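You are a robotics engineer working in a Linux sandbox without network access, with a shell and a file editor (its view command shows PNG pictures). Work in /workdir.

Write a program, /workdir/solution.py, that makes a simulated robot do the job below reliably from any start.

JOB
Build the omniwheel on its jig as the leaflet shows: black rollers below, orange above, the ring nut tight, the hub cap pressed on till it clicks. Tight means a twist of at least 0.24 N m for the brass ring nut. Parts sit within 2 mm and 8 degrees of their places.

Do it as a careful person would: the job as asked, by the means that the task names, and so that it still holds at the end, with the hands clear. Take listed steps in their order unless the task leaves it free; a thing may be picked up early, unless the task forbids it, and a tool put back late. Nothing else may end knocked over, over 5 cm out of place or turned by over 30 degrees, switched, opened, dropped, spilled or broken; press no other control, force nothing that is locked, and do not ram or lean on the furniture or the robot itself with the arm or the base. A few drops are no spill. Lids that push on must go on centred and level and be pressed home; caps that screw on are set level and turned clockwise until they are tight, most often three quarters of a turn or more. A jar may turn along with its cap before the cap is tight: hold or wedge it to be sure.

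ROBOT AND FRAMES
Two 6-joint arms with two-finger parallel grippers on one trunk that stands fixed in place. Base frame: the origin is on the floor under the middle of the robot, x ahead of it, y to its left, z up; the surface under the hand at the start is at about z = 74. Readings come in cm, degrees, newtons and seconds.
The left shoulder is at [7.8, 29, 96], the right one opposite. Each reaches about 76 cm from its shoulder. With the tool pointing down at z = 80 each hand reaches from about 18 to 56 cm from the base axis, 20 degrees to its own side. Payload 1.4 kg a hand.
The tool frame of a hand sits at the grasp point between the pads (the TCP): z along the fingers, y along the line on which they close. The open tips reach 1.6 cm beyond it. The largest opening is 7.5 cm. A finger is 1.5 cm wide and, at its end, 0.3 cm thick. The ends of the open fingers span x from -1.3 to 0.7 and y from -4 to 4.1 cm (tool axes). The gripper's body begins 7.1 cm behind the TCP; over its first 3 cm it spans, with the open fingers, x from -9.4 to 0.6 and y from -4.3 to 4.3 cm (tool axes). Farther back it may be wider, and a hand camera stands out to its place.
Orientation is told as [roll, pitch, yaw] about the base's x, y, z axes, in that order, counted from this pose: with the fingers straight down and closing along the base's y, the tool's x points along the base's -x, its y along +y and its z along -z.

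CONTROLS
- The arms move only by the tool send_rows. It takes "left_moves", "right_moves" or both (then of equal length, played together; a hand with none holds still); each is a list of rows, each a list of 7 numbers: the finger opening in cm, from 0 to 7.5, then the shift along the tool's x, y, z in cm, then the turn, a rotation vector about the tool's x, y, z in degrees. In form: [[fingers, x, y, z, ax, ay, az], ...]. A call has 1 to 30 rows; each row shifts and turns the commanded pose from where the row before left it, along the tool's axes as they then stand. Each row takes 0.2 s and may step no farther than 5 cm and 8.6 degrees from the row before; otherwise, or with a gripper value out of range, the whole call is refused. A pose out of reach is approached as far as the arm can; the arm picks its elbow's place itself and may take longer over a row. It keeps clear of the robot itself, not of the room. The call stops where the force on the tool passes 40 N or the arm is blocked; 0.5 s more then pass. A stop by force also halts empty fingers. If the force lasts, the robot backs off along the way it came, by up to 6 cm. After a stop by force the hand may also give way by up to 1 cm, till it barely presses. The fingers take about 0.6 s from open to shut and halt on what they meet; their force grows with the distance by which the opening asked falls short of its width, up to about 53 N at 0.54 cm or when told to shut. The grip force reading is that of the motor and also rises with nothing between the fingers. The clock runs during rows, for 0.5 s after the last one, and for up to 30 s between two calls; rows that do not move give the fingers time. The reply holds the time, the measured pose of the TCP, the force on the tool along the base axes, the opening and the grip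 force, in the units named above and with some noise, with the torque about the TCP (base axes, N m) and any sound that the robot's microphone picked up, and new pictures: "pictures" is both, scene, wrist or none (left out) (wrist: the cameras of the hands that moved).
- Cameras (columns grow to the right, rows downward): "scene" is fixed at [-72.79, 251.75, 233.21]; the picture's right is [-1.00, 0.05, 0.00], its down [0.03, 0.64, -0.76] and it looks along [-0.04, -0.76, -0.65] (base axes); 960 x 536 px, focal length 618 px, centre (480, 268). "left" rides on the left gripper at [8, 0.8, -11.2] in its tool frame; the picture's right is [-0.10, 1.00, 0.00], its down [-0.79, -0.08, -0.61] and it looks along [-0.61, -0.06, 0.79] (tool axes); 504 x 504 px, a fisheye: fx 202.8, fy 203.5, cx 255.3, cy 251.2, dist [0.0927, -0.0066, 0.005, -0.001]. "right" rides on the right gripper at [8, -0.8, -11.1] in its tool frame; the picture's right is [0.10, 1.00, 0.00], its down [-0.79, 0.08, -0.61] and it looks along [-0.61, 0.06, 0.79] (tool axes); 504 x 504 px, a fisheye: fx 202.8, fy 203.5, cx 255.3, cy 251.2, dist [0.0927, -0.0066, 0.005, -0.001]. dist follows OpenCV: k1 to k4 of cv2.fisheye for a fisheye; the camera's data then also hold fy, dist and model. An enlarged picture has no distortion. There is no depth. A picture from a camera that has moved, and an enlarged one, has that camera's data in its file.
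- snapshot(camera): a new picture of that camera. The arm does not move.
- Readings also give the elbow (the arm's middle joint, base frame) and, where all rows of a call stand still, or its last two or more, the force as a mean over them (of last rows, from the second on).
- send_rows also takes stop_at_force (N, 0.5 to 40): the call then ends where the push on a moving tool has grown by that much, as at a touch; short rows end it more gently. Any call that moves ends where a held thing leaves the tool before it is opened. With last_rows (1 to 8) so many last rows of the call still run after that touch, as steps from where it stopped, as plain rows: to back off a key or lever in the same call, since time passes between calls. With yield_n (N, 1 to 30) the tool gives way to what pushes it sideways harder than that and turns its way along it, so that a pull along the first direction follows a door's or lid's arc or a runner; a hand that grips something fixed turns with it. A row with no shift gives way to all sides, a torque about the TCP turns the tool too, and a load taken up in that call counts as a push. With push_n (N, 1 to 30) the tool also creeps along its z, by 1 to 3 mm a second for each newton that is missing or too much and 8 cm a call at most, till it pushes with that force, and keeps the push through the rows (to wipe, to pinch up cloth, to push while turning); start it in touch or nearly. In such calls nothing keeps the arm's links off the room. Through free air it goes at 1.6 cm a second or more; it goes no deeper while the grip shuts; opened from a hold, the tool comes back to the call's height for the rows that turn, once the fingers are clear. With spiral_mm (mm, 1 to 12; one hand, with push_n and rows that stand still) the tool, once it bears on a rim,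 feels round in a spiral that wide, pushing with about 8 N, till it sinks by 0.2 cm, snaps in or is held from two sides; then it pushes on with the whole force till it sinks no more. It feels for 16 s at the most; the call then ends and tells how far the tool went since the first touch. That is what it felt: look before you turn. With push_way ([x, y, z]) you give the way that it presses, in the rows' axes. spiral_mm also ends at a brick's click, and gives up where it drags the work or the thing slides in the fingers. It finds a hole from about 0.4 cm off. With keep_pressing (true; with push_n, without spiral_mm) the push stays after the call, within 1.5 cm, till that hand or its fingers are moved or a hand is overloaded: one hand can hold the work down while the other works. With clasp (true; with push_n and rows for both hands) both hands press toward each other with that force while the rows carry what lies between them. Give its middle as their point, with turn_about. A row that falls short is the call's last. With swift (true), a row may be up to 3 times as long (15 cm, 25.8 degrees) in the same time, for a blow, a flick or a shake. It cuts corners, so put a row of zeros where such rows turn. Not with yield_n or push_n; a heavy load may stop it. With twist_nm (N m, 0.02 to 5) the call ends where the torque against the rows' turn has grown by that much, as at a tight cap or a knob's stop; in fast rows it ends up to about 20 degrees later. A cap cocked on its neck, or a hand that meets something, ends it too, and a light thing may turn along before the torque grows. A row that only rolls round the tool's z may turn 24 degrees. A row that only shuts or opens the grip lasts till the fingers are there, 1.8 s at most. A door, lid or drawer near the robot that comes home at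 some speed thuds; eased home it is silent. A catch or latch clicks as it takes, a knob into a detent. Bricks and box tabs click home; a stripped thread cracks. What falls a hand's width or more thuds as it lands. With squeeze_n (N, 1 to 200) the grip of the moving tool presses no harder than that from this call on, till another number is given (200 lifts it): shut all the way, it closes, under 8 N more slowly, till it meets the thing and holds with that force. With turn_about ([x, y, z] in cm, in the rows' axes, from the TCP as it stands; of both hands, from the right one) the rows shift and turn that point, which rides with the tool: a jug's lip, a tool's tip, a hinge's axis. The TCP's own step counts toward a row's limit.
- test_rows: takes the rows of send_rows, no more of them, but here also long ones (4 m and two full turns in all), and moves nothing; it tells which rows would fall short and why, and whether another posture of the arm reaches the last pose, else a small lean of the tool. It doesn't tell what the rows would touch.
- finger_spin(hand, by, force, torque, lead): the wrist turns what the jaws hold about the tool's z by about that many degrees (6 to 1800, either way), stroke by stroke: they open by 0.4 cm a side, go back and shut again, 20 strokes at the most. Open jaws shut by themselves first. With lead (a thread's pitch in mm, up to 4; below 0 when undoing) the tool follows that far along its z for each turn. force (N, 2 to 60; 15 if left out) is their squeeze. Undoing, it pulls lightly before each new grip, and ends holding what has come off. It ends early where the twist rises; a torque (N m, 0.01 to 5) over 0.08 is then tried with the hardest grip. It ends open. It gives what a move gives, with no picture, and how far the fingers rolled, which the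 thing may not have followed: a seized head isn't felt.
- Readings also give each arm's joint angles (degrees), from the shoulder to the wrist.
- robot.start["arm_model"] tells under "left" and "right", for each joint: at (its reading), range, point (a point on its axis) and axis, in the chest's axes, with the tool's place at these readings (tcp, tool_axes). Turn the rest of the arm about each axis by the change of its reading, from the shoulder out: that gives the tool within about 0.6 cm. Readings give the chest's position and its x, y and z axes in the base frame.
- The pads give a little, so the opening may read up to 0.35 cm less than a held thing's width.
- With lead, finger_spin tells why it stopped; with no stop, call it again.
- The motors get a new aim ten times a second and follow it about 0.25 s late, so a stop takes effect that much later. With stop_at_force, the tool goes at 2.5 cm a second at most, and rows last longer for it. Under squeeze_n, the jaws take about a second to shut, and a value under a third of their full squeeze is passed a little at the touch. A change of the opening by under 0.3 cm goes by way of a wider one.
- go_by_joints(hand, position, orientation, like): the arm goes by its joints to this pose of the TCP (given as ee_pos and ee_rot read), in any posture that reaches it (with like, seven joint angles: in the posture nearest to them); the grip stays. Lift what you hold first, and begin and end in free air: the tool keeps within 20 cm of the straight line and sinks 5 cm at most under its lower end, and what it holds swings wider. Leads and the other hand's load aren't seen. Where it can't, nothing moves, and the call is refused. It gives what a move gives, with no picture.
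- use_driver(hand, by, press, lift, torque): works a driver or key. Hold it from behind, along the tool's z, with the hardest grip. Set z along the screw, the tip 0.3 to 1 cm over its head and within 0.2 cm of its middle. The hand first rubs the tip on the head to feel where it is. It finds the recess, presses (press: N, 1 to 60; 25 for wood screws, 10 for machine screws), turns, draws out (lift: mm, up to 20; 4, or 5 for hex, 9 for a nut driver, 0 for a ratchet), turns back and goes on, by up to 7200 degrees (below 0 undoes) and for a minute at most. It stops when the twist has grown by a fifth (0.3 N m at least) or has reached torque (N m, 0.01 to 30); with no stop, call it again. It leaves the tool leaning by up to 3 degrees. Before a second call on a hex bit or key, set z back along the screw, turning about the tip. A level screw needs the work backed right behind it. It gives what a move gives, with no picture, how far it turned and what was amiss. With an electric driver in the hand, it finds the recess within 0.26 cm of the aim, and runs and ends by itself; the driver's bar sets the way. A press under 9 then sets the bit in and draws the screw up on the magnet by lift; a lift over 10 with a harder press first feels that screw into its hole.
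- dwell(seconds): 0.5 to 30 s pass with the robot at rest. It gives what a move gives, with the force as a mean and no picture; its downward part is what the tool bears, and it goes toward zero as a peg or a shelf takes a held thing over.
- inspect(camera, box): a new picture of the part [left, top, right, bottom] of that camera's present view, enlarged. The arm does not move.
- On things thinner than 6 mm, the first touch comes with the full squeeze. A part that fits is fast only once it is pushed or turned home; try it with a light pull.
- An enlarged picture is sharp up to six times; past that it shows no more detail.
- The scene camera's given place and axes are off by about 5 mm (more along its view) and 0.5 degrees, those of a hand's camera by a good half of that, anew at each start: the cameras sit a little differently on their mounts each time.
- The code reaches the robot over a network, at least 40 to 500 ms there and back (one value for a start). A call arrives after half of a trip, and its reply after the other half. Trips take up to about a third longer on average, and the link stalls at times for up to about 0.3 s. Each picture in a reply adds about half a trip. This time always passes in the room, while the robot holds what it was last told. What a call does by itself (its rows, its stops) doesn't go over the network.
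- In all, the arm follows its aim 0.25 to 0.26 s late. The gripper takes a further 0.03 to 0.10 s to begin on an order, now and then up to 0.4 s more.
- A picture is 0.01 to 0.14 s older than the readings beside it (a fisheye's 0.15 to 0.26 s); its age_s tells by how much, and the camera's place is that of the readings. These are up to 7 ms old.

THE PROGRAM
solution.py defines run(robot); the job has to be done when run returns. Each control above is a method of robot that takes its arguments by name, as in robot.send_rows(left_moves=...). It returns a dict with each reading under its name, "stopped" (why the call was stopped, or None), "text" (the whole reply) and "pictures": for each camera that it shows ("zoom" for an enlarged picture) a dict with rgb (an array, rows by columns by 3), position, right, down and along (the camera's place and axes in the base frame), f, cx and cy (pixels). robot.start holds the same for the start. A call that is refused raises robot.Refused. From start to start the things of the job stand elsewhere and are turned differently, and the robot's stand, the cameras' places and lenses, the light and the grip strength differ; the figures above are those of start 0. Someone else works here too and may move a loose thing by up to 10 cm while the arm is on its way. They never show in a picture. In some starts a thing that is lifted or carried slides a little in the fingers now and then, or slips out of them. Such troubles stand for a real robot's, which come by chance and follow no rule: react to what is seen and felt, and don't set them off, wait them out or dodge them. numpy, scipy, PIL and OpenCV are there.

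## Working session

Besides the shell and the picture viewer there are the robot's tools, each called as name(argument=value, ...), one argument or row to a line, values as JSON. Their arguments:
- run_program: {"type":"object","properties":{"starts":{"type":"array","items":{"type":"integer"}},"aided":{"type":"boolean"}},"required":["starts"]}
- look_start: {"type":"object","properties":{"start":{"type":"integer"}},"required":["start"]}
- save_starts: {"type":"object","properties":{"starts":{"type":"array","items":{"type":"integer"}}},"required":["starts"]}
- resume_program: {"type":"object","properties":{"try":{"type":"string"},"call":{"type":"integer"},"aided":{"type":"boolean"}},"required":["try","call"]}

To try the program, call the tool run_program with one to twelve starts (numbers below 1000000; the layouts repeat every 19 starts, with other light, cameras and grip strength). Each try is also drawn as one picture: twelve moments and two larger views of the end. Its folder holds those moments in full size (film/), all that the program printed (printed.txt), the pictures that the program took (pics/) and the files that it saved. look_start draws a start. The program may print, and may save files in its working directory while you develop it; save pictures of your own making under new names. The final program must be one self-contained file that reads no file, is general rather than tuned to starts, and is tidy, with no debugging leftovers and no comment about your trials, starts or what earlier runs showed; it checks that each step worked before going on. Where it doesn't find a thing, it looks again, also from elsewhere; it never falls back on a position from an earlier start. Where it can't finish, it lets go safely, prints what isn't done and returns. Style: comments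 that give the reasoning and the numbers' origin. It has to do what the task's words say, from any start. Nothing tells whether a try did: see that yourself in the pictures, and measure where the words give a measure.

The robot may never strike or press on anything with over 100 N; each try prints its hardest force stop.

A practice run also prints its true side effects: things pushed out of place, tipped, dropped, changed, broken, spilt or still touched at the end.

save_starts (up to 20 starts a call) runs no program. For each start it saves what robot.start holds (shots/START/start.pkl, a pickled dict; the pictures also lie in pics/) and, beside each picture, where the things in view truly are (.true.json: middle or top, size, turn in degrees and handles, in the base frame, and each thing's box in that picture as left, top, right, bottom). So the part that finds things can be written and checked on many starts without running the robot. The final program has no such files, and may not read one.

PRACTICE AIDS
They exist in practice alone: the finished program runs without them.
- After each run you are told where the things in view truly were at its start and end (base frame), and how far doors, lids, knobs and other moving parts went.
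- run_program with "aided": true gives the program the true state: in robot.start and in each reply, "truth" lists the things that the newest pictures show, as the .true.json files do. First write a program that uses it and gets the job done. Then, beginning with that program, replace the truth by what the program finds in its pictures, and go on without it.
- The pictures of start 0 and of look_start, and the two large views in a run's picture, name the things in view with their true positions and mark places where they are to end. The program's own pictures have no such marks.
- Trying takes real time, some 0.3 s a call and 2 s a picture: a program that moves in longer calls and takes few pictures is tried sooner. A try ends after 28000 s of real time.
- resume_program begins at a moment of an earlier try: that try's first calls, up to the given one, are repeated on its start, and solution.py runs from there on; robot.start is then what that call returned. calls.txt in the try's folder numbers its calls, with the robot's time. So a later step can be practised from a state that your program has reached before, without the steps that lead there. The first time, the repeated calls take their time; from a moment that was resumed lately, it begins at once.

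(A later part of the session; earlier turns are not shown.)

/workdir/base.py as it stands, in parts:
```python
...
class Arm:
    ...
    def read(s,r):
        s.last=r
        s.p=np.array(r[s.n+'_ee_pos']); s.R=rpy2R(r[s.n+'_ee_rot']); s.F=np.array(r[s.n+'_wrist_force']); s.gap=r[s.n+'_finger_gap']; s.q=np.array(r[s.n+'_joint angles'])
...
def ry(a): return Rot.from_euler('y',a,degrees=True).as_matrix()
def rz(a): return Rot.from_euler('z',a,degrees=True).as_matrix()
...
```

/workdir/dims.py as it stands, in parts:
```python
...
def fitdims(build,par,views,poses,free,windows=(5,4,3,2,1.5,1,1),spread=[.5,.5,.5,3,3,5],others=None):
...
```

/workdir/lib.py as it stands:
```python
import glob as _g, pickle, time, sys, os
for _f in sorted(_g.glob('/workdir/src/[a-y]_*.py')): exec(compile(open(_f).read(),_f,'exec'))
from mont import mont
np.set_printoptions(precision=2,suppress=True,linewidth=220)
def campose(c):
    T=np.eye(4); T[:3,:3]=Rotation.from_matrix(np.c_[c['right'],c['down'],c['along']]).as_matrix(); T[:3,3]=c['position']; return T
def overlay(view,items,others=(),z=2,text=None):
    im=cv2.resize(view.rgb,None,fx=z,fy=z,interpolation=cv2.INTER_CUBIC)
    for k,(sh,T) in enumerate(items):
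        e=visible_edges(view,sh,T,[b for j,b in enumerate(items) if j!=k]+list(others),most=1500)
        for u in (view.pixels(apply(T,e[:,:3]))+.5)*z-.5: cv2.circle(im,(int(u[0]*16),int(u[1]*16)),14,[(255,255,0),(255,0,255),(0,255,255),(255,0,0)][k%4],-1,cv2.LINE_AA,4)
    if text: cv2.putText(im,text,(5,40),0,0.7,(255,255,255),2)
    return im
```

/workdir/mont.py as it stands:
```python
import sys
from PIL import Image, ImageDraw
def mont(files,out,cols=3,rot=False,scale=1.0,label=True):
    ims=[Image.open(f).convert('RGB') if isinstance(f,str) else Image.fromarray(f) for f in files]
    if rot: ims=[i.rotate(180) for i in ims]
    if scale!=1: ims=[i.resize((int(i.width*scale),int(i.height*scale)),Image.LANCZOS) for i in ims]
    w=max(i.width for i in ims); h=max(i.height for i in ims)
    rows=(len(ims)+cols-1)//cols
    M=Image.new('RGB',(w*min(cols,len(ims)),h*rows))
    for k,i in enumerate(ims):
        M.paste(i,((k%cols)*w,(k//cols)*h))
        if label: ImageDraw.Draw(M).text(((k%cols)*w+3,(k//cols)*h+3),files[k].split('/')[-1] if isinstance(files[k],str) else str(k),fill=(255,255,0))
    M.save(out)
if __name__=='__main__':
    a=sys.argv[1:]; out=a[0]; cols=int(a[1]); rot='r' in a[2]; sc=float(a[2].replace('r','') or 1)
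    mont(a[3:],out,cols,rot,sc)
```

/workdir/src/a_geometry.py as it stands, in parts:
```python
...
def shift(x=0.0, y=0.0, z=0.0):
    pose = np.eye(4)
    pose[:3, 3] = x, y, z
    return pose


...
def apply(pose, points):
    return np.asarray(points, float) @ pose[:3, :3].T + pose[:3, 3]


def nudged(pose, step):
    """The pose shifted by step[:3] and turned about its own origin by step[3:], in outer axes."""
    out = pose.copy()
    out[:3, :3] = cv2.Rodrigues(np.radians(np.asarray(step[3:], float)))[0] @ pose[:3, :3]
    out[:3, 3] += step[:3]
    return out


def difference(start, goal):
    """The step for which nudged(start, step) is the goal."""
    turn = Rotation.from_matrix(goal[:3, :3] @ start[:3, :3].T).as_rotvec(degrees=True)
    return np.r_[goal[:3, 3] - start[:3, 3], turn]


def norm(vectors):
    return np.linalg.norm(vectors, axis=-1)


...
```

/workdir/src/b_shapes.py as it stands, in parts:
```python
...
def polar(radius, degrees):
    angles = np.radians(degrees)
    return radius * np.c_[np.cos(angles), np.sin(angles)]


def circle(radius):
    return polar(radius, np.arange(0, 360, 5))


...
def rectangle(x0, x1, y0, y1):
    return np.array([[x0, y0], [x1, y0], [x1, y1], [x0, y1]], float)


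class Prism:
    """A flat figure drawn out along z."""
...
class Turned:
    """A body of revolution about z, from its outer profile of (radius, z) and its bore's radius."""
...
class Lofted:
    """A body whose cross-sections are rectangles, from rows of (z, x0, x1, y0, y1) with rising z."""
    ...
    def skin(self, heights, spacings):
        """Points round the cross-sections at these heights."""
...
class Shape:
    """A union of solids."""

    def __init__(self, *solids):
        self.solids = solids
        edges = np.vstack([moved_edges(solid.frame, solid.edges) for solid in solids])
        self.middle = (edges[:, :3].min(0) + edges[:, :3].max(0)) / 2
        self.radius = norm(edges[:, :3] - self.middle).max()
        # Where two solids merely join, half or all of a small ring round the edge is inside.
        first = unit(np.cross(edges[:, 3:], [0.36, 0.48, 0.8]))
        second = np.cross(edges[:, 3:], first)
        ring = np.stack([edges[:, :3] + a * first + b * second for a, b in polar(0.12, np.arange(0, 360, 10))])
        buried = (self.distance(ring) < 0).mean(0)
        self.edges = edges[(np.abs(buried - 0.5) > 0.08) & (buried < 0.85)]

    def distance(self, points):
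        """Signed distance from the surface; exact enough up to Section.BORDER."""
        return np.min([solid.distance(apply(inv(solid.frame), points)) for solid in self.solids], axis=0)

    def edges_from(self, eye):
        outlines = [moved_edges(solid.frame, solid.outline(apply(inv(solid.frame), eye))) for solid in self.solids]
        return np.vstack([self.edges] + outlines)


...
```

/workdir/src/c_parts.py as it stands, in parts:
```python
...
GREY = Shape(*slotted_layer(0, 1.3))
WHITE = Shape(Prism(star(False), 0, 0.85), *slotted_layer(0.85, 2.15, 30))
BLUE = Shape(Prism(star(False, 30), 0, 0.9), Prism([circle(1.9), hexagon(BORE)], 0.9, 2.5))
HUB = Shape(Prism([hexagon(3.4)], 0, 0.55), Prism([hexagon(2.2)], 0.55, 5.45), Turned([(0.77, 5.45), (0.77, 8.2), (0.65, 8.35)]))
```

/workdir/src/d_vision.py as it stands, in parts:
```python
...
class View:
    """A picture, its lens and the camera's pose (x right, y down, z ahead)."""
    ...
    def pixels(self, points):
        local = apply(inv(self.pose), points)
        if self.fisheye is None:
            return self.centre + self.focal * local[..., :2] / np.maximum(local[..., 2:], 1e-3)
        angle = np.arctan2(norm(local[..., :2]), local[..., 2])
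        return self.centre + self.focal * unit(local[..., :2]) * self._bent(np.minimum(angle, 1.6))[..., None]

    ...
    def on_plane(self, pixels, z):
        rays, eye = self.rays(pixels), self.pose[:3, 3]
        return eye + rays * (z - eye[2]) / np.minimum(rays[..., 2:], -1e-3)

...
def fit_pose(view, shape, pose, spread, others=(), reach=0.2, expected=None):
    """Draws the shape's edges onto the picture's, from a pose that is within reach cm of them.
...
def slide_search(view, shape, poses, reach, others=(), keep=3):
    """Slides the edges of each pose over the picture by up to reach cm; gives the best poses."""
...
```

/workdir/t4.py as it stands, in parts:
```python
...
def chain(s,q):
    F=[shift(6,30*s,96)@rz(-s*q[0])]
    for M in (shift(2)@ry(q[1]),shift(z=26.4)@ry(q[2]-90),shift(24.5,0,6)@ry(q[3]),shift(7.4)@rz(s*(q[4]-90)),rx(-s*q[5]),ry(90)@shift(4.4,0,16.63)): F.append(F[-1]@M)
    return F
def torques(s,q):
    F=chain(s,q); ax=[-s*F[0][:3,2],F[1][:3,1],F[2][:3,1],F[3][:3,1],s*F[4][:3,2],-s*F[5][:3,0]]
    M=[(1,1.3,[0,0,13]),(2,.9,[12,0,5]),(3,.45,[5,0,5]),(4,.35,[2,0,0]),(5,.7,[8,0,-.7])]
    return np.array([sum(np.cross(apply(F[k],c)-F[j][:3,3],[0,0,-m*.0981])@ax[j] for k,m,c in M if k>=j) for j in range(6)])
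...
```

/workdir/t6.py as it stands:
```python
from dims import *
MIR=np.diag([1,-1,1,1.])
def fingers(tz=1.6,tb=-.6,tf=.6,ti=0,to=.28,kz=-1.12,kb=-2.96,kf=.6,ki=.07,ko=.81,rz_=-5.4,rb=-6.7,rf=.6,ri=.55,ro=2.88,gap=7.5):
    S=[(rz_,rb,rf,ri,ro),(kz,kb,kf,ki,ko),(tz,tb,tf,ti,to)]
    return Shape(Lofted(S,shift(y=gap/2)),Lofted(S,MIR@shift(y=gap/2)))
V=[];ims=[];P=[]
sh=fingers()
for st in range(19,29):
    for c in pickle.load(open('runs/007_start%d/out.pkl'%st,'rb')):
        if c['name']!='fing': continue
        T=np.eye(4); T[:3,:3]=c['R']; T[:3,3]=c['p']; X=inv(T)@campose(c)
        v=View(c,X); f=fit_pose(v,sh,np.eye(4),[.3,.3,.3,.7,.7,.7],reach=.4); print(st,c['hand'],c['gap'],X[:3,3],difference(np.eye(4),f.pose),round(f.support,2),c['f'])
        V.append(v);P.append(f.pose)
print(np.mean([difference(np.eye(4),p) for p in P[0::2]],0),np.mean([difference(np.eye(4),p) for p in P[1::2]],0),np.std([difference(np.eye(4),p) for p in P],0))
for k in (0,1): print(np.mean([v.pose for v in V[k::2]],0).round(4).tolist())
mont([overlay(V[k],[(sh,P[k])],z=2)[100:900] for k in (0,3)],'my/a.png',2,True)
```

View /workdir/my/a.png

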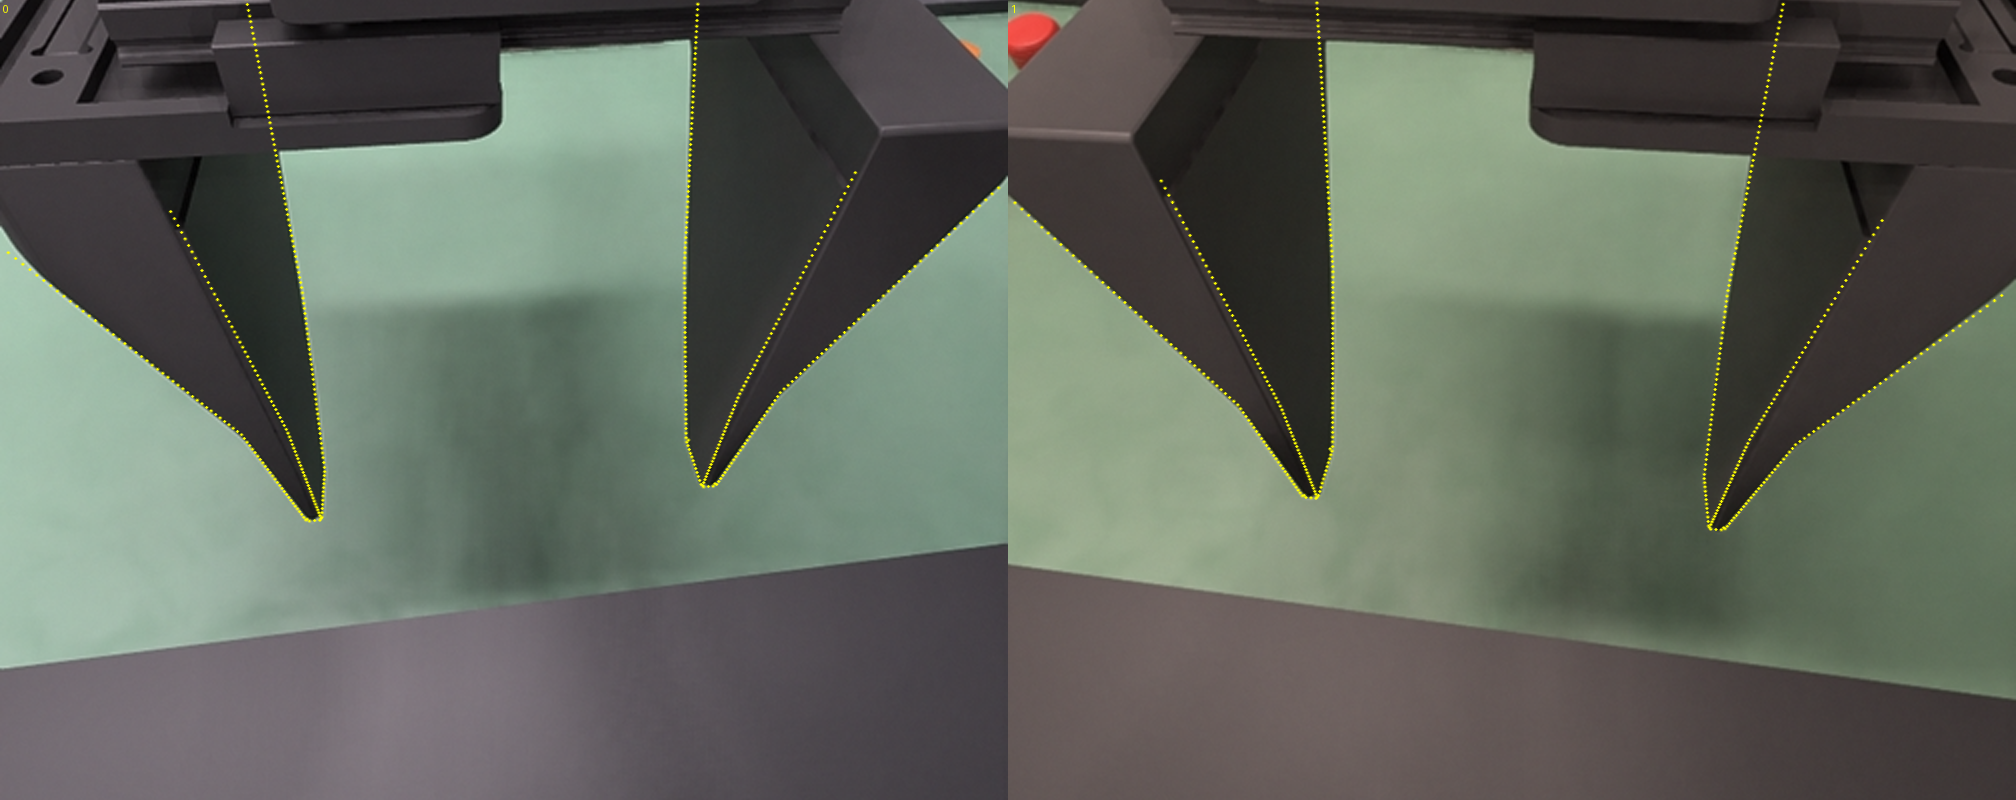

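```bash
cd /workdir; cat >> t6.py <<'EOF'
par=dict(tz=1.6,tb=-.54,tf=.66,ti=0,to=.28,kz=-1.14,kb=-3.02,kf=.56,ki=.07,ko=.81,rz_=-5.4,rb=-7.0,rf=.39,ri=.55,ro=2.88)
sh=fingers(**par); body=Shape(Lofted([(-10,-9.4,.6,-4.3,4.3),(-7.1,-9.4,.6,-4.3,4.3)]))
P=[fit_pose(v,sh,np.eye(4),[.3,.3,.3,.4,.4,.4],[(body,np.eye(4))],reach=.4).pose for v in V]
par,P,sh=fitdims(fingers,par,V,P,['tb','to','kz','ki','ko','ri','ro'],windows=(2,1.5,1,1,1,1),spread=[.3,.3,.3,.4,.4,.4],others=[[(body,p)] for p in P])
F=[fit_pose(v,sh,np.eye(4),[.3,.3,.3,.4,.4,.4],[(body,np.eye(4))],reach=.4) for v in V]
D=np.array([difference(np.eye(4),f.pose) for f in F]); print(D[0::2].mean(0),D[1::2].mean(0),D.std(0),[round(f.support,2) for f in F]); print(np.sqrt(np.diag(np.linalg.inv(F[0].information))))
print(np.array([difference(a.pose,b) for a,b in zip(F,P)]).std(0))
EOF
python3 t6.py | tail -4
cat > t7.py <<'EOF'
exec(open('t4.py').read().split("for hand,s in")[0])
for hand,s in (('left',1),('right',-1)):
    E=[d for d in D if d['hand']==hand]; print(len(E))
    Xs=[inv(chain(s,d['q'])[-1])@d['cam'] for d in E]; dd=np.array([difference(Xs[0],X) for X in Xs]); X0=nudged(Xs[0],dd.mean(0))
    for i,d in enumerate(E): d['tau']=torques(s,d['q']); d['fix']=d['cam']@inv(chain(s,d['q'])[-1]@X0); d['dir']=np.tanh((d['q']-E[max(0,i-1)]['q'])/1.)
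    def res(x,use):
        x=x*use; out=[]
        J=nudged(shift(48.2,9.8,74)@rz(1),x[:6]); X=nudged(X0,x[6:12])
        for d in E:
            T=d['fix']@chain(s,d['q']+x[12:18]+x[18:24]*d['tau']+x[24:30]*d['dir']+x[30:36]*np.tanh(d['tau']/.05)+x[36:42]*d['q']/100)[-1]@X@d['obj']
            out.append(difference(J,T))
        return np.array(out)
    B=[1]*12+[0,1,1,1,1,1]+[0,1,1,1,1,1]
    for nm,use in [('all',B+[0]*18),('dir',B+[1]*6+[0]*12),('gravsign',B+[0]*6+[0,0,0,1,1,1]+[0]*6),('gain',B+[0]*12+[1]*6),('both',B+[1,0,0,1,1,1]+[0,0,0,1,1,1]+[0]*6)]:
        use=np.array(use)
        r=least_squares(lambda x:np.r_[(res(x,use)/[.03,.03,.03,.12,.12,.12]).ravel(),x/np.r_[[3]*6,[.3]*6,[3]*6,[1]*24]],np.zeros(42))
        print(hand,nm,'off',r.x[12:18],'flex',r.x[18:24],'extra',r.x[24:][use[24:]>0],'  rms',res(r.x,use).std(0))
EOF
python3 t7.py
```

```text
{'tz': 1.6, 'tb': -0.571, 'tf': 0.66, 'ti': 0.0, 'to': 0.277, 'kz': -1.005, 'kb': -3.02, 'kf': 0.56, 'ki': 0.069, 'ko': 0.717, 'rz_': -5.4, 'rb': -7.0, 'rf': 0.39, 'ri': 0.33, 'ro': 2.505} sup [0.84 0.84 0.82 0.83 0.85 0.82 0.83 0.82 0.84 0.82 0.83 0.82 0.8  0.83 0.79 0.81 0.81 0.82 0.79 0.81]
[-0.02  0.04 -0.23 -0.03 -2.38 -0.09] [-0.12  0.06  0.03 -0.1  -2.4   0.02] [0.26 0.17 0.33 0.22 0.2  0.19] [np.float64(0.85), np.float64(0.84), np.float64(0.83), np.float64(0.84), np.float64(0.86), np.float64(0.81), np.float64(0.83), np.float64(0.81), np.float64(0.85), np.float64(0.82), np.float64(0.83), np.float64(0.79), np.float64(0.81), np.float64(0.83), np.float64(0.8), np.float64(0.81), np.float64(0.83), np.float64(0.8), np.float64(0.78), np.float64(0.81)]
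[0.01 0.   0.01 0.05 0.1  0.08]
[0.   0.   0.   0.01 0.01 0.04]
24
left all off [ 0.    1.19 -0.02 -0.63  0.12 -2.01] flex [-0.    0.01  0.03  0.58  1.39 -0.2 ] extra []   rms [0.07 0.08 0.06 0.23 0.19 0.12]
left dir off [-0.    1.3  -1.2  -0.38  0.16 -2.04] flex [ 0.    0.02  0.2   0.47  1.54 -0.35] extra [-0.14  0.01  0.03 -0.02 -0.03 -0.07]   rms [0.06 0.04 0.06 0.22 0.19 0.11]
left gravsign off [ 0.    1.11  0.06 -0.59  0.12 -2.02] flex [-0.    0.    0.02  0.58  0.77 -0.  ] extra [-0.07  0.12 -0.12]   rms [0.08 0.07 0.06 0.22 0.19 0.11]
left gain off [-0.   -0.26 -0.07  0.01  1.47 -1.99] flex [ 0.    0.3  -0.14  0.76  0.23 -0.56] extra [-0.64 -2.94  0.23 -0.03 -1.52 -0.04]   rms [0.07 0.08 0.05 0.23 0.17 0.12]
left both off [ 0.    1.19 -0.88 -0.36  0.15 -2.04] flex [ 0.    0.01  0.14  0.5   0.94 -0.01] extra [-0.15 -0.04 -0.05 -0.08 -0.04  0.09 -0.22]   rms [0.06 0.03 0.05 0.23 0.19 0.1 ]
16
right all off [-0.   -0.    1.    4.37 -0.23 -1.76] flex [-0.    0.05 -0.15  1.    1.47  0.22] extra []   rms [0.11 0.1  0.06 0.2  0.17 0.12]
right dir off [-0.    0.43 -0.09  4.53 -0.21 -1.72] flex [ 0.    0.04 -0.06  1.13  1.44 -0.07] extra [-0.14  0.04  0.06  0.04 -0.02 -0.05]   rms [0.07 0.06 0.06 0.2  0.17 0.16]
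right gravsign off [-0.   -0.41  1.48  3.98 -0.24 -1.85] flex [-0.    0.07 -0.23  1.18  0.52 -0.  ] extra [0.44 0.26 0.08]   rms [0.09 0.09 0.07 0.22 0.17 0.12]
right gain off [-0.    1.28 -0.59  3.89  1.84 -1.78] flex [-0.   -0.04  0.1   1.21 -0.55  0.28] extra [-0.18  0.95  0.15  0.32 -2.3   0.05]   rms [0.1  0.1  0.06 0.19 0.16 0.12]
right both off [ 0.   -0.08  0.14  4.18 -0.22 -1.8 ] flex [-0.    0.07 -0.09  1.2   0.82 -0.01] extra [-0.14 -0.   -0.05 -0.05  0.46  0.17 -0.04]   rms [0.06 0.06 0.06 0.2  0.16 0.15]
```

```bash
cd /workdir; cat > t8.py <<'EOF'
from dims import *
MIR=np.diag([1,-1,1,1.])
def fingers(tz,tb,tf,ti,to,kz,kb,kf,ki,ko,rz_,rb,rf,ri,ro,gap=7.5):
    S=[(rz_,rb,rf,ri,ro),(kz,kb,kf,ki,ko),(tz,tb,tf,ti,to)]
    return Shape(Lofted(S,shift(y=gap/2)),Lofted(S,MIR@shift(y=gap/2)))
XL=np.array([[-0.0973, -0.787, -0.6092, 8.0], [0.9953, -0.0772, -0.0593, 0.78], [0, -0.6121, 0.7908, -11.14], [0.0, 0.0, 0.0, 1.0]]); XR=np.array([[0.0974, -0.787, -0.6092, 8], [0.9952, 0.077, 0.0596, -0.78], [-0.0, -0.6121, 0.7908, -11.06], [0.0, 0.0, 0.0, 1.0]])
o=pickle.load(open('runs/005_start9/out.pkl','rb')); print(o.keys())
src=open('runs/005_start9/solution.py').read(); print(src[src.index('def run'):])
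EOF
python3 t8.py
```

```text
dict_keys(['side', 'side2', 'own7.5', 'ownz7.5', 'own5', 'ownz5', 'own2.5', 'ownz2.5', 'own0', 'ownz0', 'front', 'front2'])
def run(robot):
    a=Arm(robot,'right'); out={}
    sc=robot.start['pictures']['scene']
    def shot(name,off=-6,w=80):
        u=proj(sc,a.p+a.R@[0,0,off])[0]
        r=robot.inspect(camera='scene',box=[int(u[0]-w),int(u[1]-w*.56),int(u[0]+w),int(u[1]+w*.56)]); sv(r,name); out[name]=dict(r['pictures']['zoom'],p=a.p,R=a.R,gap=a.gap)
    p=np.array([42,-32,103.]); d=p-sc['position']; d/=np.linalg.norm(d)
    z=np.cross(d,[0,0,1]); z/=np.linalg.norm(z)
    R=np.c_[np.cross(d,z),d,z]; print(ik('right',p,R))
    a.go(p,R); shot('side',-8,110); shot('side2',-3,80)
    for g in [7.5,5,2.5,0]:
        a.go(p,R,g=g); a.read(robot.dwell(seconds=1))
        r=robot.inspect(camera='right',box=[130,150,380,400]); sv(r,'own%g'%g); out['own%g'%g]=dict(r['pictures']['zoom'],p=a.p,R=a.R,gap=a.gap)
        r=robot.inspect(camera='right',box=[185,170,325,310]); sv(r,'ownz%g'%g); out['ownz%g'%g]=dict(r['pictures']['zoom'],p=a.p,R=a.R,gap=a.gap)
        print(a.gap,a.last['right_gripper_force'])
    R=np.c_[d,np.cross(z,d),z]; print(ik('right',p,R))
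    a.go(p,R,g=7.5); shot('front',-8,130)
    a.go(p,R,g=2); shot('front2',-3,80)
    pickle.dump(out,open('out.pkl','wb'))
```

```bash
cd /workdir; sed -i '$d' t8.py; cat >> t8.py <<'EOF'
body=Shape(Lofted([(-10,-9.4,.6,-4.3,4.3),(-7.1,-9.4,.6,-4.3,4.3)]))
for nm,par in (('A',dict(tz=1.6,tb=-.62,tf=.6,ti=0,to=.277,kz=-.98,kb=-2.85,kf=.6,ki=.069,ko=.717,rz_=-5.4,rb=-6.52,rf=.6,ri=.32,ro=2.505)),
  ('B',dict(tz=1.6,tb=-.6,tf=.6,ti=0,to=.28,kz=-1.12,kb=-2.96,kf=.6,ki=.07,ko=.81,rz_=-5.4,rb=-6.7,rf=.6,ri=.55,ro=2.88))):
    ims=[]
    for g in (7.5,5,2.5,0):
        c=o['own%g'%g]; v=View(c,XR); sh=fingers(gap=c['gap'] if g<7 else 7.5,**par)
        f=fit_pose(v,sh,np.eye(4) if g>7 else T,[.3,.3,.3,.4,.4,.4],[(body,np.eye(4))],reach=.4 if g>7 else .1)
        if g>7: T=f.pose
        print(nm,c['gap'],difference(np.eye(4),f.pose),f.support); ims.append(overlay(v,[(sh,T)],[(body,T)],z=2)[330:950,100:900])
    mont(ims[1:],'my/%s.png'%nm,3,True,.8)
EOF
python3 t8.py
```

```text
dict_keys(['side', 'side2', 'own7.5', 'ownz7.5', 'own5', 'ownz5', 'own2.5', 'ownz2.5', 'own0', 'ownz0', 'front', 'front2'])
A 7.51 [ 0.09  0.02 -0.15  0.11 -0.48 -0.03] 0.8321709814261602
A 5.01 [ 0.08  0.02 -0.15  0.11 -0.64 -0.03] 0.8579545599154678
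A 2.49 [ 0.16  0.01 -0.32  0.11 -0.87 -0.05] 0.787545089811403
A 0.0 [-0.41  0.07  0.29  0.71 -1.58  3.12] 0.567225528921327
B 7.51 [ 0.07  0.03 -0.18  0.37  2.02  0.19] 0.718055168841934
B 5.01 [ 0.05  0.03 -0.11  0.37  2.73  0.08] 0.710957356195569
B 2.49 [ 0.05  0.02 -0.15  0.36  3.    0.  ] 0.655894754978646
B 0.0 [-0.62  0.11  0.51 -0.03  2.75 -1.27] 0.3520861578137472
```

View /workdir/my/A.png

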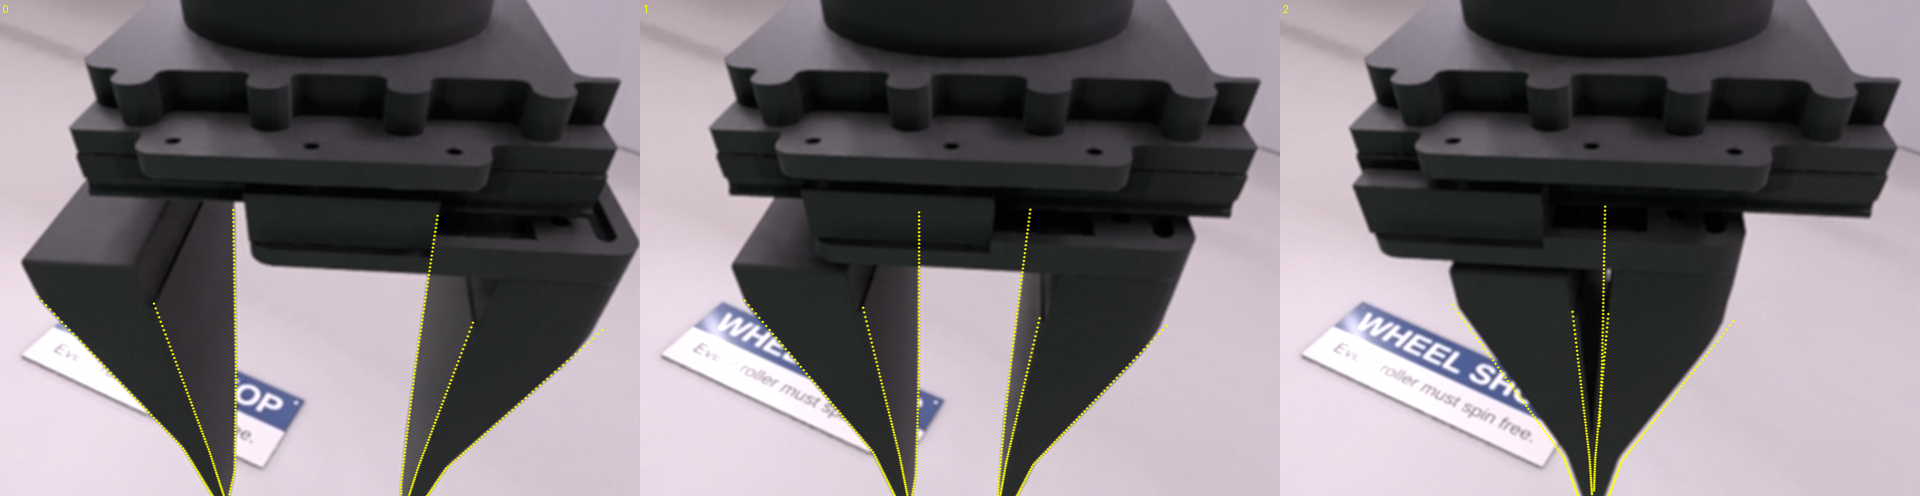

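```bash
cd /workdir; cat >> src/c_parts.py <<'EOF'
# A roller's axis is its x. The steel pins mirror their surroundings, so only the barrel's edges are matched.
BARREL = Turned([(1 - 0.13 * (z / 1.1) ** 2, z) for z in np.linspace(-1.1, 1.1, 12)], frame=ry(90))
ROLLER = Shape(BARREL, unseen=[Turned([(0.18, -1.6), (0.18, 1.6)], frame=ry(90))])
NUT = Shape(Turned([(1.68, 0), (1.68, 0.9)], 0.835))
CAP = Shape(Turned([(1.2, 0), (1.2, 1.1), (1.04, 1.28)]))
RACK = Shape(Prism([rectangle(-5.6, 5.6, -7.2, 7.2)], 0, 0.4),
             *[Prism([rectangle(x - 0.2, x + 0.2, -6, 6)], 0.4, 1.1) for x in (-4.3, -1.5, 1.5, 4.3)])
EOF
python3 - <<'EOF'
s=open('/workdir/src/b_shapes.py').read()
s=s.replace('''    """A union of solids."""

    def __init__(self, *solids):
        self.solids = solids
''','''    """A union of solids. The unseen ones take up room, but their edges aren't looked for."""

    def __init__(self, *solids, unseen=()):
        self.solids = (*solids, *unseen)
''')
open('/workdir/src/b_shapes.py','w').write(s)
EOF
cat > t9.py <<'EOF'
from lib import *
SH={'wheel hub':(HUB,[[0,0,z] for z in (1.5,2.5,3.5,4.5)]),'grey lower disc':(GREY,np.c_[polar(2.1,np.arange(0,360,30)),np.full(12,1.3)]),'white middle disc':(WHITE,np.c_[polar(2.1,np.arange(0,360,30)),np.full(12,2.15)]),'blue top disc':(BLUE,np.c_[polar(2.3,np.arange(0,360,30)),np.full(12,.9)]),'black barrel roller':(ROLLER,[[x,0,0] for x in (-.4,0,.4)]),'orange barrel roller':(ROLLER,[[x,0,0] for x in (-.4,0,.4)]),'brass ring nut':(NUT,np.c_[polar(1.25,np.arange(0,360,30)),np.full(12,.9)]),'red hub cap':(CAP,[[0,0,.6],[0,0,1.2]])}
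R={}
for st in range(19,29):
  for c in pickle.load(open('runs/007_start%d/out.pkl'%st,'rb')):
    if c['name'] not in('s1','s4'): continue
    v=View(c,campose(c)); g=np.mgrid[0:504:4,0:504:4].reshape(2,-1).T; P=v.on_plane(g,74); m=(P[:,0]>22)&(P[:,0]<75)&(abs(P[:,1])<45); col=v.smooth[g[m,1],g[m,0]]
    col=col[(col[:,1]>col[:,0]*1.08)&(col[:,1]>60)]; t=np.median(col,0); R.setdefault('table',[]).append(t)
    for o in c['truth'] or []:
        if o['name'] not in SH: R.setdefault(o['name'],[]); continue
        sh,pts=SH[o['name']]; T=shift(*o['centre'][:2],o['centre'][2] if sh is ROLLER else 74)@rz(o['yaw']); u=v.pixels(T[:3,3])
        if u[1]>200 or norm(u-252)>215: continue
        Q=slide_search(v,sh,[T],2.5)
        if not Q: continue
        f=fit_pose(v,sh,Q[0],[1,1,1,3,3,5])
        if f.support<.45: continue
        u=v.pixels(apply(f.pose,pts)).round().astype(int); R.setdefault(o['name'],[]).append(np.median(v.smooth[u[:,1],u[:,0]],0)/t)
pickle.dump(R,open('my/col.pkl','wb'))
print(np.array(R.pop('table')).round().astype(int)[::2].tolist())
w=np.median([r/r[1] for r in R['white middle disc']],0); print('tint',1/w)
for k,r in R.items():
    if not r: print(k); continue
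    h=cv2.cvtColor(np.float32([np.array(r)/w]),cv2.COLOR_RGB2HSV)[0]; h[:,0]=(h[:,0]+30)%360-30
    print(k,len(r),np.percentile(h,[0,5,50,95,100],axis=0).T.round(2).tolist())
print(cv2.cvtColor(np.float32([[1/w]]),cv2.COLOR_RGB2HSV))
EOF
python3 t9.py
```

```text
[[94, 115, 101], [124, 153, 135], [97, 116, 94], [111, 127, 104], [91, 121, 117], [92, 116, 108], [75, 95, 85], [78, 99, 90], [104, 139, 123], [116, 153, 138], [71, 89, 81], [105, 132, 119], [106, 130, 108], [96, 121, 104], [79, 105, 99], [80, 103, 98], [110, 137, 124], [122, 152, 138], [79, 110, 107], [95, 123, 116]]Traceback (most recent call last):
  File "/workdir/t9.py", line 20, in <module>
    w=np.median([r/r[1] for r in R['white middle disc']],0); print('tint',1/w)
                                 ~^^^^^^^^^^^^^^^^^^^^^
KeyError: 'white middle disc'
```

```bash
cd /workdir; python3 - <<'EOF'
from lib import *
R=pickle.load(open('my/col.pkl','rb')); print({k:len(v) for k,v in R.items()})
for st in (19,20):
  for c in pickle.load(open('runs/007_start%d/out.pkl'%st,'rb')): print(c['name'],c['hand'],[o['name'].split()[0] for o in c['truth'] or []])
EOF
```

```text
{'table': 40, 'wheel hub': 7, 'blue top disc': 18, 'black barrel roller': 74, 'orange barrel roller': 48, 'brass ring nut': 3, 'red hub cap': 4, 'orange ball': 0, 'tape measure': 0}
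s0 left ['wheel', 'grey', 'white', 'blue', 'black', 'black', 'black', 'black', 'black', 'black', 'orange', 'orange', 'orange', 'orange', 'orange', 'orange']
s1 left ['wheel', 'grey', 'white', 'blue', 'black', 'black', 'black', 'black', 'black', 'black', 'orange', 'orange', 'orange', 'orange', 'orange', 'orange']
s2 left ['wheel', 'grey', 'white', 'blue', 'black', 'black', 'black', 'black', 'black', 'black', 'orange', 'orange', 'orange', 'orange', 'orange', 'orange']
s3 left ['wheel', 'grey', 'white', 'blue', 'black', 'black', 'black', 'black', 'black', 'black', 'orange', 'orange', 'orange', 'orange', 'orange', 'orange']
s4 left ['wheel', 'grey', 'white', 'blue', 'black', 'black', 'black', 'black', 'black', 'black', 'orange', 'orange', 'orange', 'orange', 'orange', 'orange']
fing left ['wheel', 'grey', 'white', 'blue', 'black', 'black', 'black', 'black', 'black', 'black', 'orange', 'orange', 'orange', 'orange', 'orange', 'orange']
s0 right ['wheel', 'grey', 'white', 'blue', 'black', 'black', 'black', 'black', 'black', 'black', 'orange', 'orange', 'orange', 'orange', 'orange', 'orange']
s1 right ['wheel', 'grey', 'white', 'blue', 'black', 'black', 'black', 'black', 'black', 'black', 'orange', 'orange', 'orange', 'orange', 'orange', 'brass']
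s2 right ['wheel', 'grey', 'white', 'blue', 'black', 'black', 'black', 'black', 'black', 'black', 'orange', 'orange', 'orange', 'orange', 'orange', 'brass']
s3 right ['wheel', 'grey', 'white', 'blue', 'black', 'black', 'black', 'black', 'black', 'black', 'orange', 'orange', 'orange', 'orange', 'orange', 'brass']
s4 right ['wheel', 'grey', 'white', 'blue', 'black', 'black', 'black', 'black', 'black', 'black', 'orange', 'orange', 'orange', 'orange', 'orange', 'orange']
fing right ['wheel', 'grey', 'white', 'blue', 'black', 'black', 'black', 'black', 'black', 'black', 'orange', 'orange', 'orange', 'orange', 'orange', 'orange']
s0 left ['wheel', 'grey', 'white', 'blue', 'black', 'black', 'black', 'black', 'black', 'black', 'orange', 'orange', 'orange', 'orange', 'orange', 'orange']
s1 left ['wheel', 'grey', 'white', 'blue', 'black', 'black', 'black', 'black', 'black', 'black', 'orange', 'orange', 'orange', 'orange', 'orange', 'orange']
s2 left ['wheel', 'grey', 'white', 'blue', 'black', 'black', 'black', 'black', 'black', 'black', 'orange', 'orange', 'orange', 'orange', 'orange', 'orange']
s3 left ['wheel', 'grey', 'white', 'blue', 'black', 'black', 'black', 'black', 'black', 'black', 'orange', 'orange', 'orange', 'orange', 'orange', 'orange']
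s4 left ['wheel', 'grey', 'white', 'blue', 'black', 'black', 'black', 'black', 'black', 'black', 'orange', 'orange', 'orange', 'orange', 'orange', 'orange']
fing left ['wheel', 'grey', 'white', 'blue', 'black', 'black', 'black', 'black', 'black', 'black', 'orange', 'orange', 'orange', 'orange', 'orange', 'orange']
s0 right ['wheel', 'grey', 'white', 'blue', 'black', 'black', 'black', 'black', 'black', 'black', 'orange', 'orange', 'orange', 'orange', 'orange', 'orange']
s1 right ['wheel', 'grey', 'white', 'blue', 'black', 'black', 'black', 'black', 'black', 'black', 'orange', 'orange', 'orange', 'orange', 'orange', 'orange']
s2 right ['wheel', 'grey', 'white', 'blue', 'black', 'black', 'black', 'black', 'black', 'black', 'orange', 'orange', 'orange', 'orange', 'orange', 'orange']
s3 right ['wheel', 'grey', 'white', 'blue', 'black', 'black', 'black', 'black', 'black', 'black', 'orange', 'orange', 'orange', 'orange', 'orange', 'orange']
s4 right ['wheel', 'grey', 'white', 'blue', 'black', 'black', 'black', 'black', 'black', 'black', 'orange', 'orange', 'orange', 'orange', 'orange', 'orange']
fing right ['wheel', 'grey', 'white', 'blue', 'black', 'black', 'black', 'black', 'black', 'orange', 'orange', 'orange', 'orange', 'orange', 'orange', 'brass']
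```

```bash
cd /workdir; sed -i 's/if f.support<.45: continue/if f.support<(.2 if sh in (GREY,WHITE,HUB,NUT) else .4): continue/; s/not in(.s1.,.s4.)/not in ("s0","s1","s3","s4")/' t9.py; python3 t9.py | tail -n +2
```

```text
tint [0.76 1.   0.88]
black barrel roller 138 [[191.94, 213.52, 228.55, 246.93, 261.61], [0.05, 0.06, 0.08, 0.1, 0.12], [0.24, 0.28, 0.37, 0.45, 0.99]]
orange barrel roller 105 [[18.54, 18.71, 19.82, 21.25, 215.29], [0.09, 0.75, 0.78, 0.81, 0.82], [0.33, 1.23, 1.48, 1.67, 1.77]]
wheel hub 28 [[155.98, 156.67, 160.57, 200.15, 205.89], [0.09, 0.1, 0.18, 0.24, 0.26], [0.71, 0.72, 0.79, 0.94, 1.01]]
grey lower disc 17 [[223.74, 223.8, 226.83, 233.97, 234.91], [0.07, 0.08, 0.09, 0.09, 0.09], [1.05, 1.1, 1.17, 1.25, 1.25]]
white middle disc 28 [[-0.71, 6.45, 178.3, 318.15, 329.05], [0.0, 0.0, 0.01, 0.03, 0.03], [1.44, 1.5, 1.58, 1.83, 1.89]]
blue top disc 28 [[217.35, 218.12, 218.87, 219.99, 221.24], [0.49, 0.57, 0.66, 0.68, 0.69], [0.9, 0.91, 1.0, 1.15, 1.22]]
brass ring nut 6 [[41.04, 41.12, 42.06, 42.62, 42.75], [0.67, 0.67, 0.7, 0.72, 0.73], [0.8, 0.81, 0.89, 1.02, 1.02]]
red hub cap 5 [[0.2, 0.21, 0.65, 0.95, 0.99], [0.64, 0.64, 0.65, 0.69, 0.69], [1.13, 1.14, 1.26, 1.32, 1.33]]
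tape measure
orange ball
notebook
[[[149.84   0.24   1.  ]]]
```

```bash
cd /workdir; cat > src/c_zhand.py <<'EOF'


# ---------------------------------------------------------------- the hand, in its tool frame

TIP = 1.6
# A finger with its pad at y = 0, fitted to the hand cameras' pictures: a wedge whose back slopes by 41 degrees.
FINGER_SOLID = Lofted([(-5.4, -6.52, 0.6, 0.32, 2.505), (-0.98, -2.85, 0.6, 0.069, 0.717), (TIP, -0.62, 0.6, 0, 0.277)])
FINGER_ROOT = Lofted([(-8.0, -8.0, 0.7, 0.3, 2.9), (-6.2, -7.3, 0.7, 0.3, 2.9), (-5.4, -6.5, 0.6, 0.3, 2.5)])
FINGER = Shape(FINGER_SOLID, unseen=[FINGER_ROOT])
PALM = Shape(Lofted([(-11, -9.4, 0.9, -4.5, 4.5), (-6.9, -9.4, 0.9, -4.5, 4.5)]),      # the gripper's body
             Lofted([(-27, -7.8, -1.0, -3.4, 3.4), (-11, -7.8, -1.0, -3.4, 3.4)]))     # the wrist
CAMERA_BOX = Shape(Lofted([(-15, -1, 10.2, -2.6, 2.6), (-12, 5.5, 10.5, -2.6, 2.6), (-9.8, 8, 9.7, -2.6, 2.6)]))
FINGER_SKIN = np.r_[FINGER_SOLID.skin([TIP, 1.3, 0.9, 0.5, 0, -0.5, -1, -1.8, -2.7, -3.6, -4.5],
                                      [0.25, 0.3, 0.4, 0.5, 0.5, 0.6, 0.7, 0.9, 1, 1, 1]),
                    FINGER_ROOT.skin([-5.4, -6.2, -8], 1.2)]
PALM_SKIN = np.r_[PALM.solids[0].skin([-6.9, -9, -11], 1.5), PALM.solids[1].skin(np.arange(-27, -11, 2.6), 2.3),
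                  [(x, y, -6.9) for x in np.arange(-8, 0.5, 1.2) for y in (-1.2, 0, 1.2)],
                  CAMERA_BOX.solids[0].skin([-15, -13.5, -12, -11, -9.8], 1.8)]
MIRROR = np.diag([1.0, -1.0, 1.0, 1.0])


def hand_bodies(tool, gap):
    """The parts of a hand that can stand in its own camera's view."""
    return [(FINGER, tool @ shift(y=gap / 2)), (FINGER, tool @ MIRROR @ shift(y=gap / 2)), (PALM, tool)]


def finger_skin(gap):
    one = FINGER_SKIN + [0, gap / 2, 0]
    return np.r_[one, one * [1, -1, 1]]
EOF
python3 - <<'EOF'
from lib import *
o=pickle.load(open('runs/005_start9/out.pkl','rb')); ims=[]; print(len(FINGER_SKIN),len(PALM_SKIN))
for k in ('side','front'):
    c=o[k]; v=View(c,campose(c)); T=np.eye(4); T[:3,:3]=c['R']; T[:3,3]=c['p']
    T=slide_search(v,FINGER,[T@ry(a)@shift(y=3.75) for a in range(-6,7,2)],5)[0]@shift(y=-3.75)
    im=(255*(c['rgb']/255.)**.6).astype(np.uint8)
    for u in v.pixels(apply(T,np.r_[finger_skin(7.5),PALM_SKIN])): cv2.circle(im,(int(u[0]),int(u[1])),1,(255,255,0),-1)
    ims.append(im)
mont(ims,'my/a.png',2,False,.9)
EOF
```

```text
214 252
```

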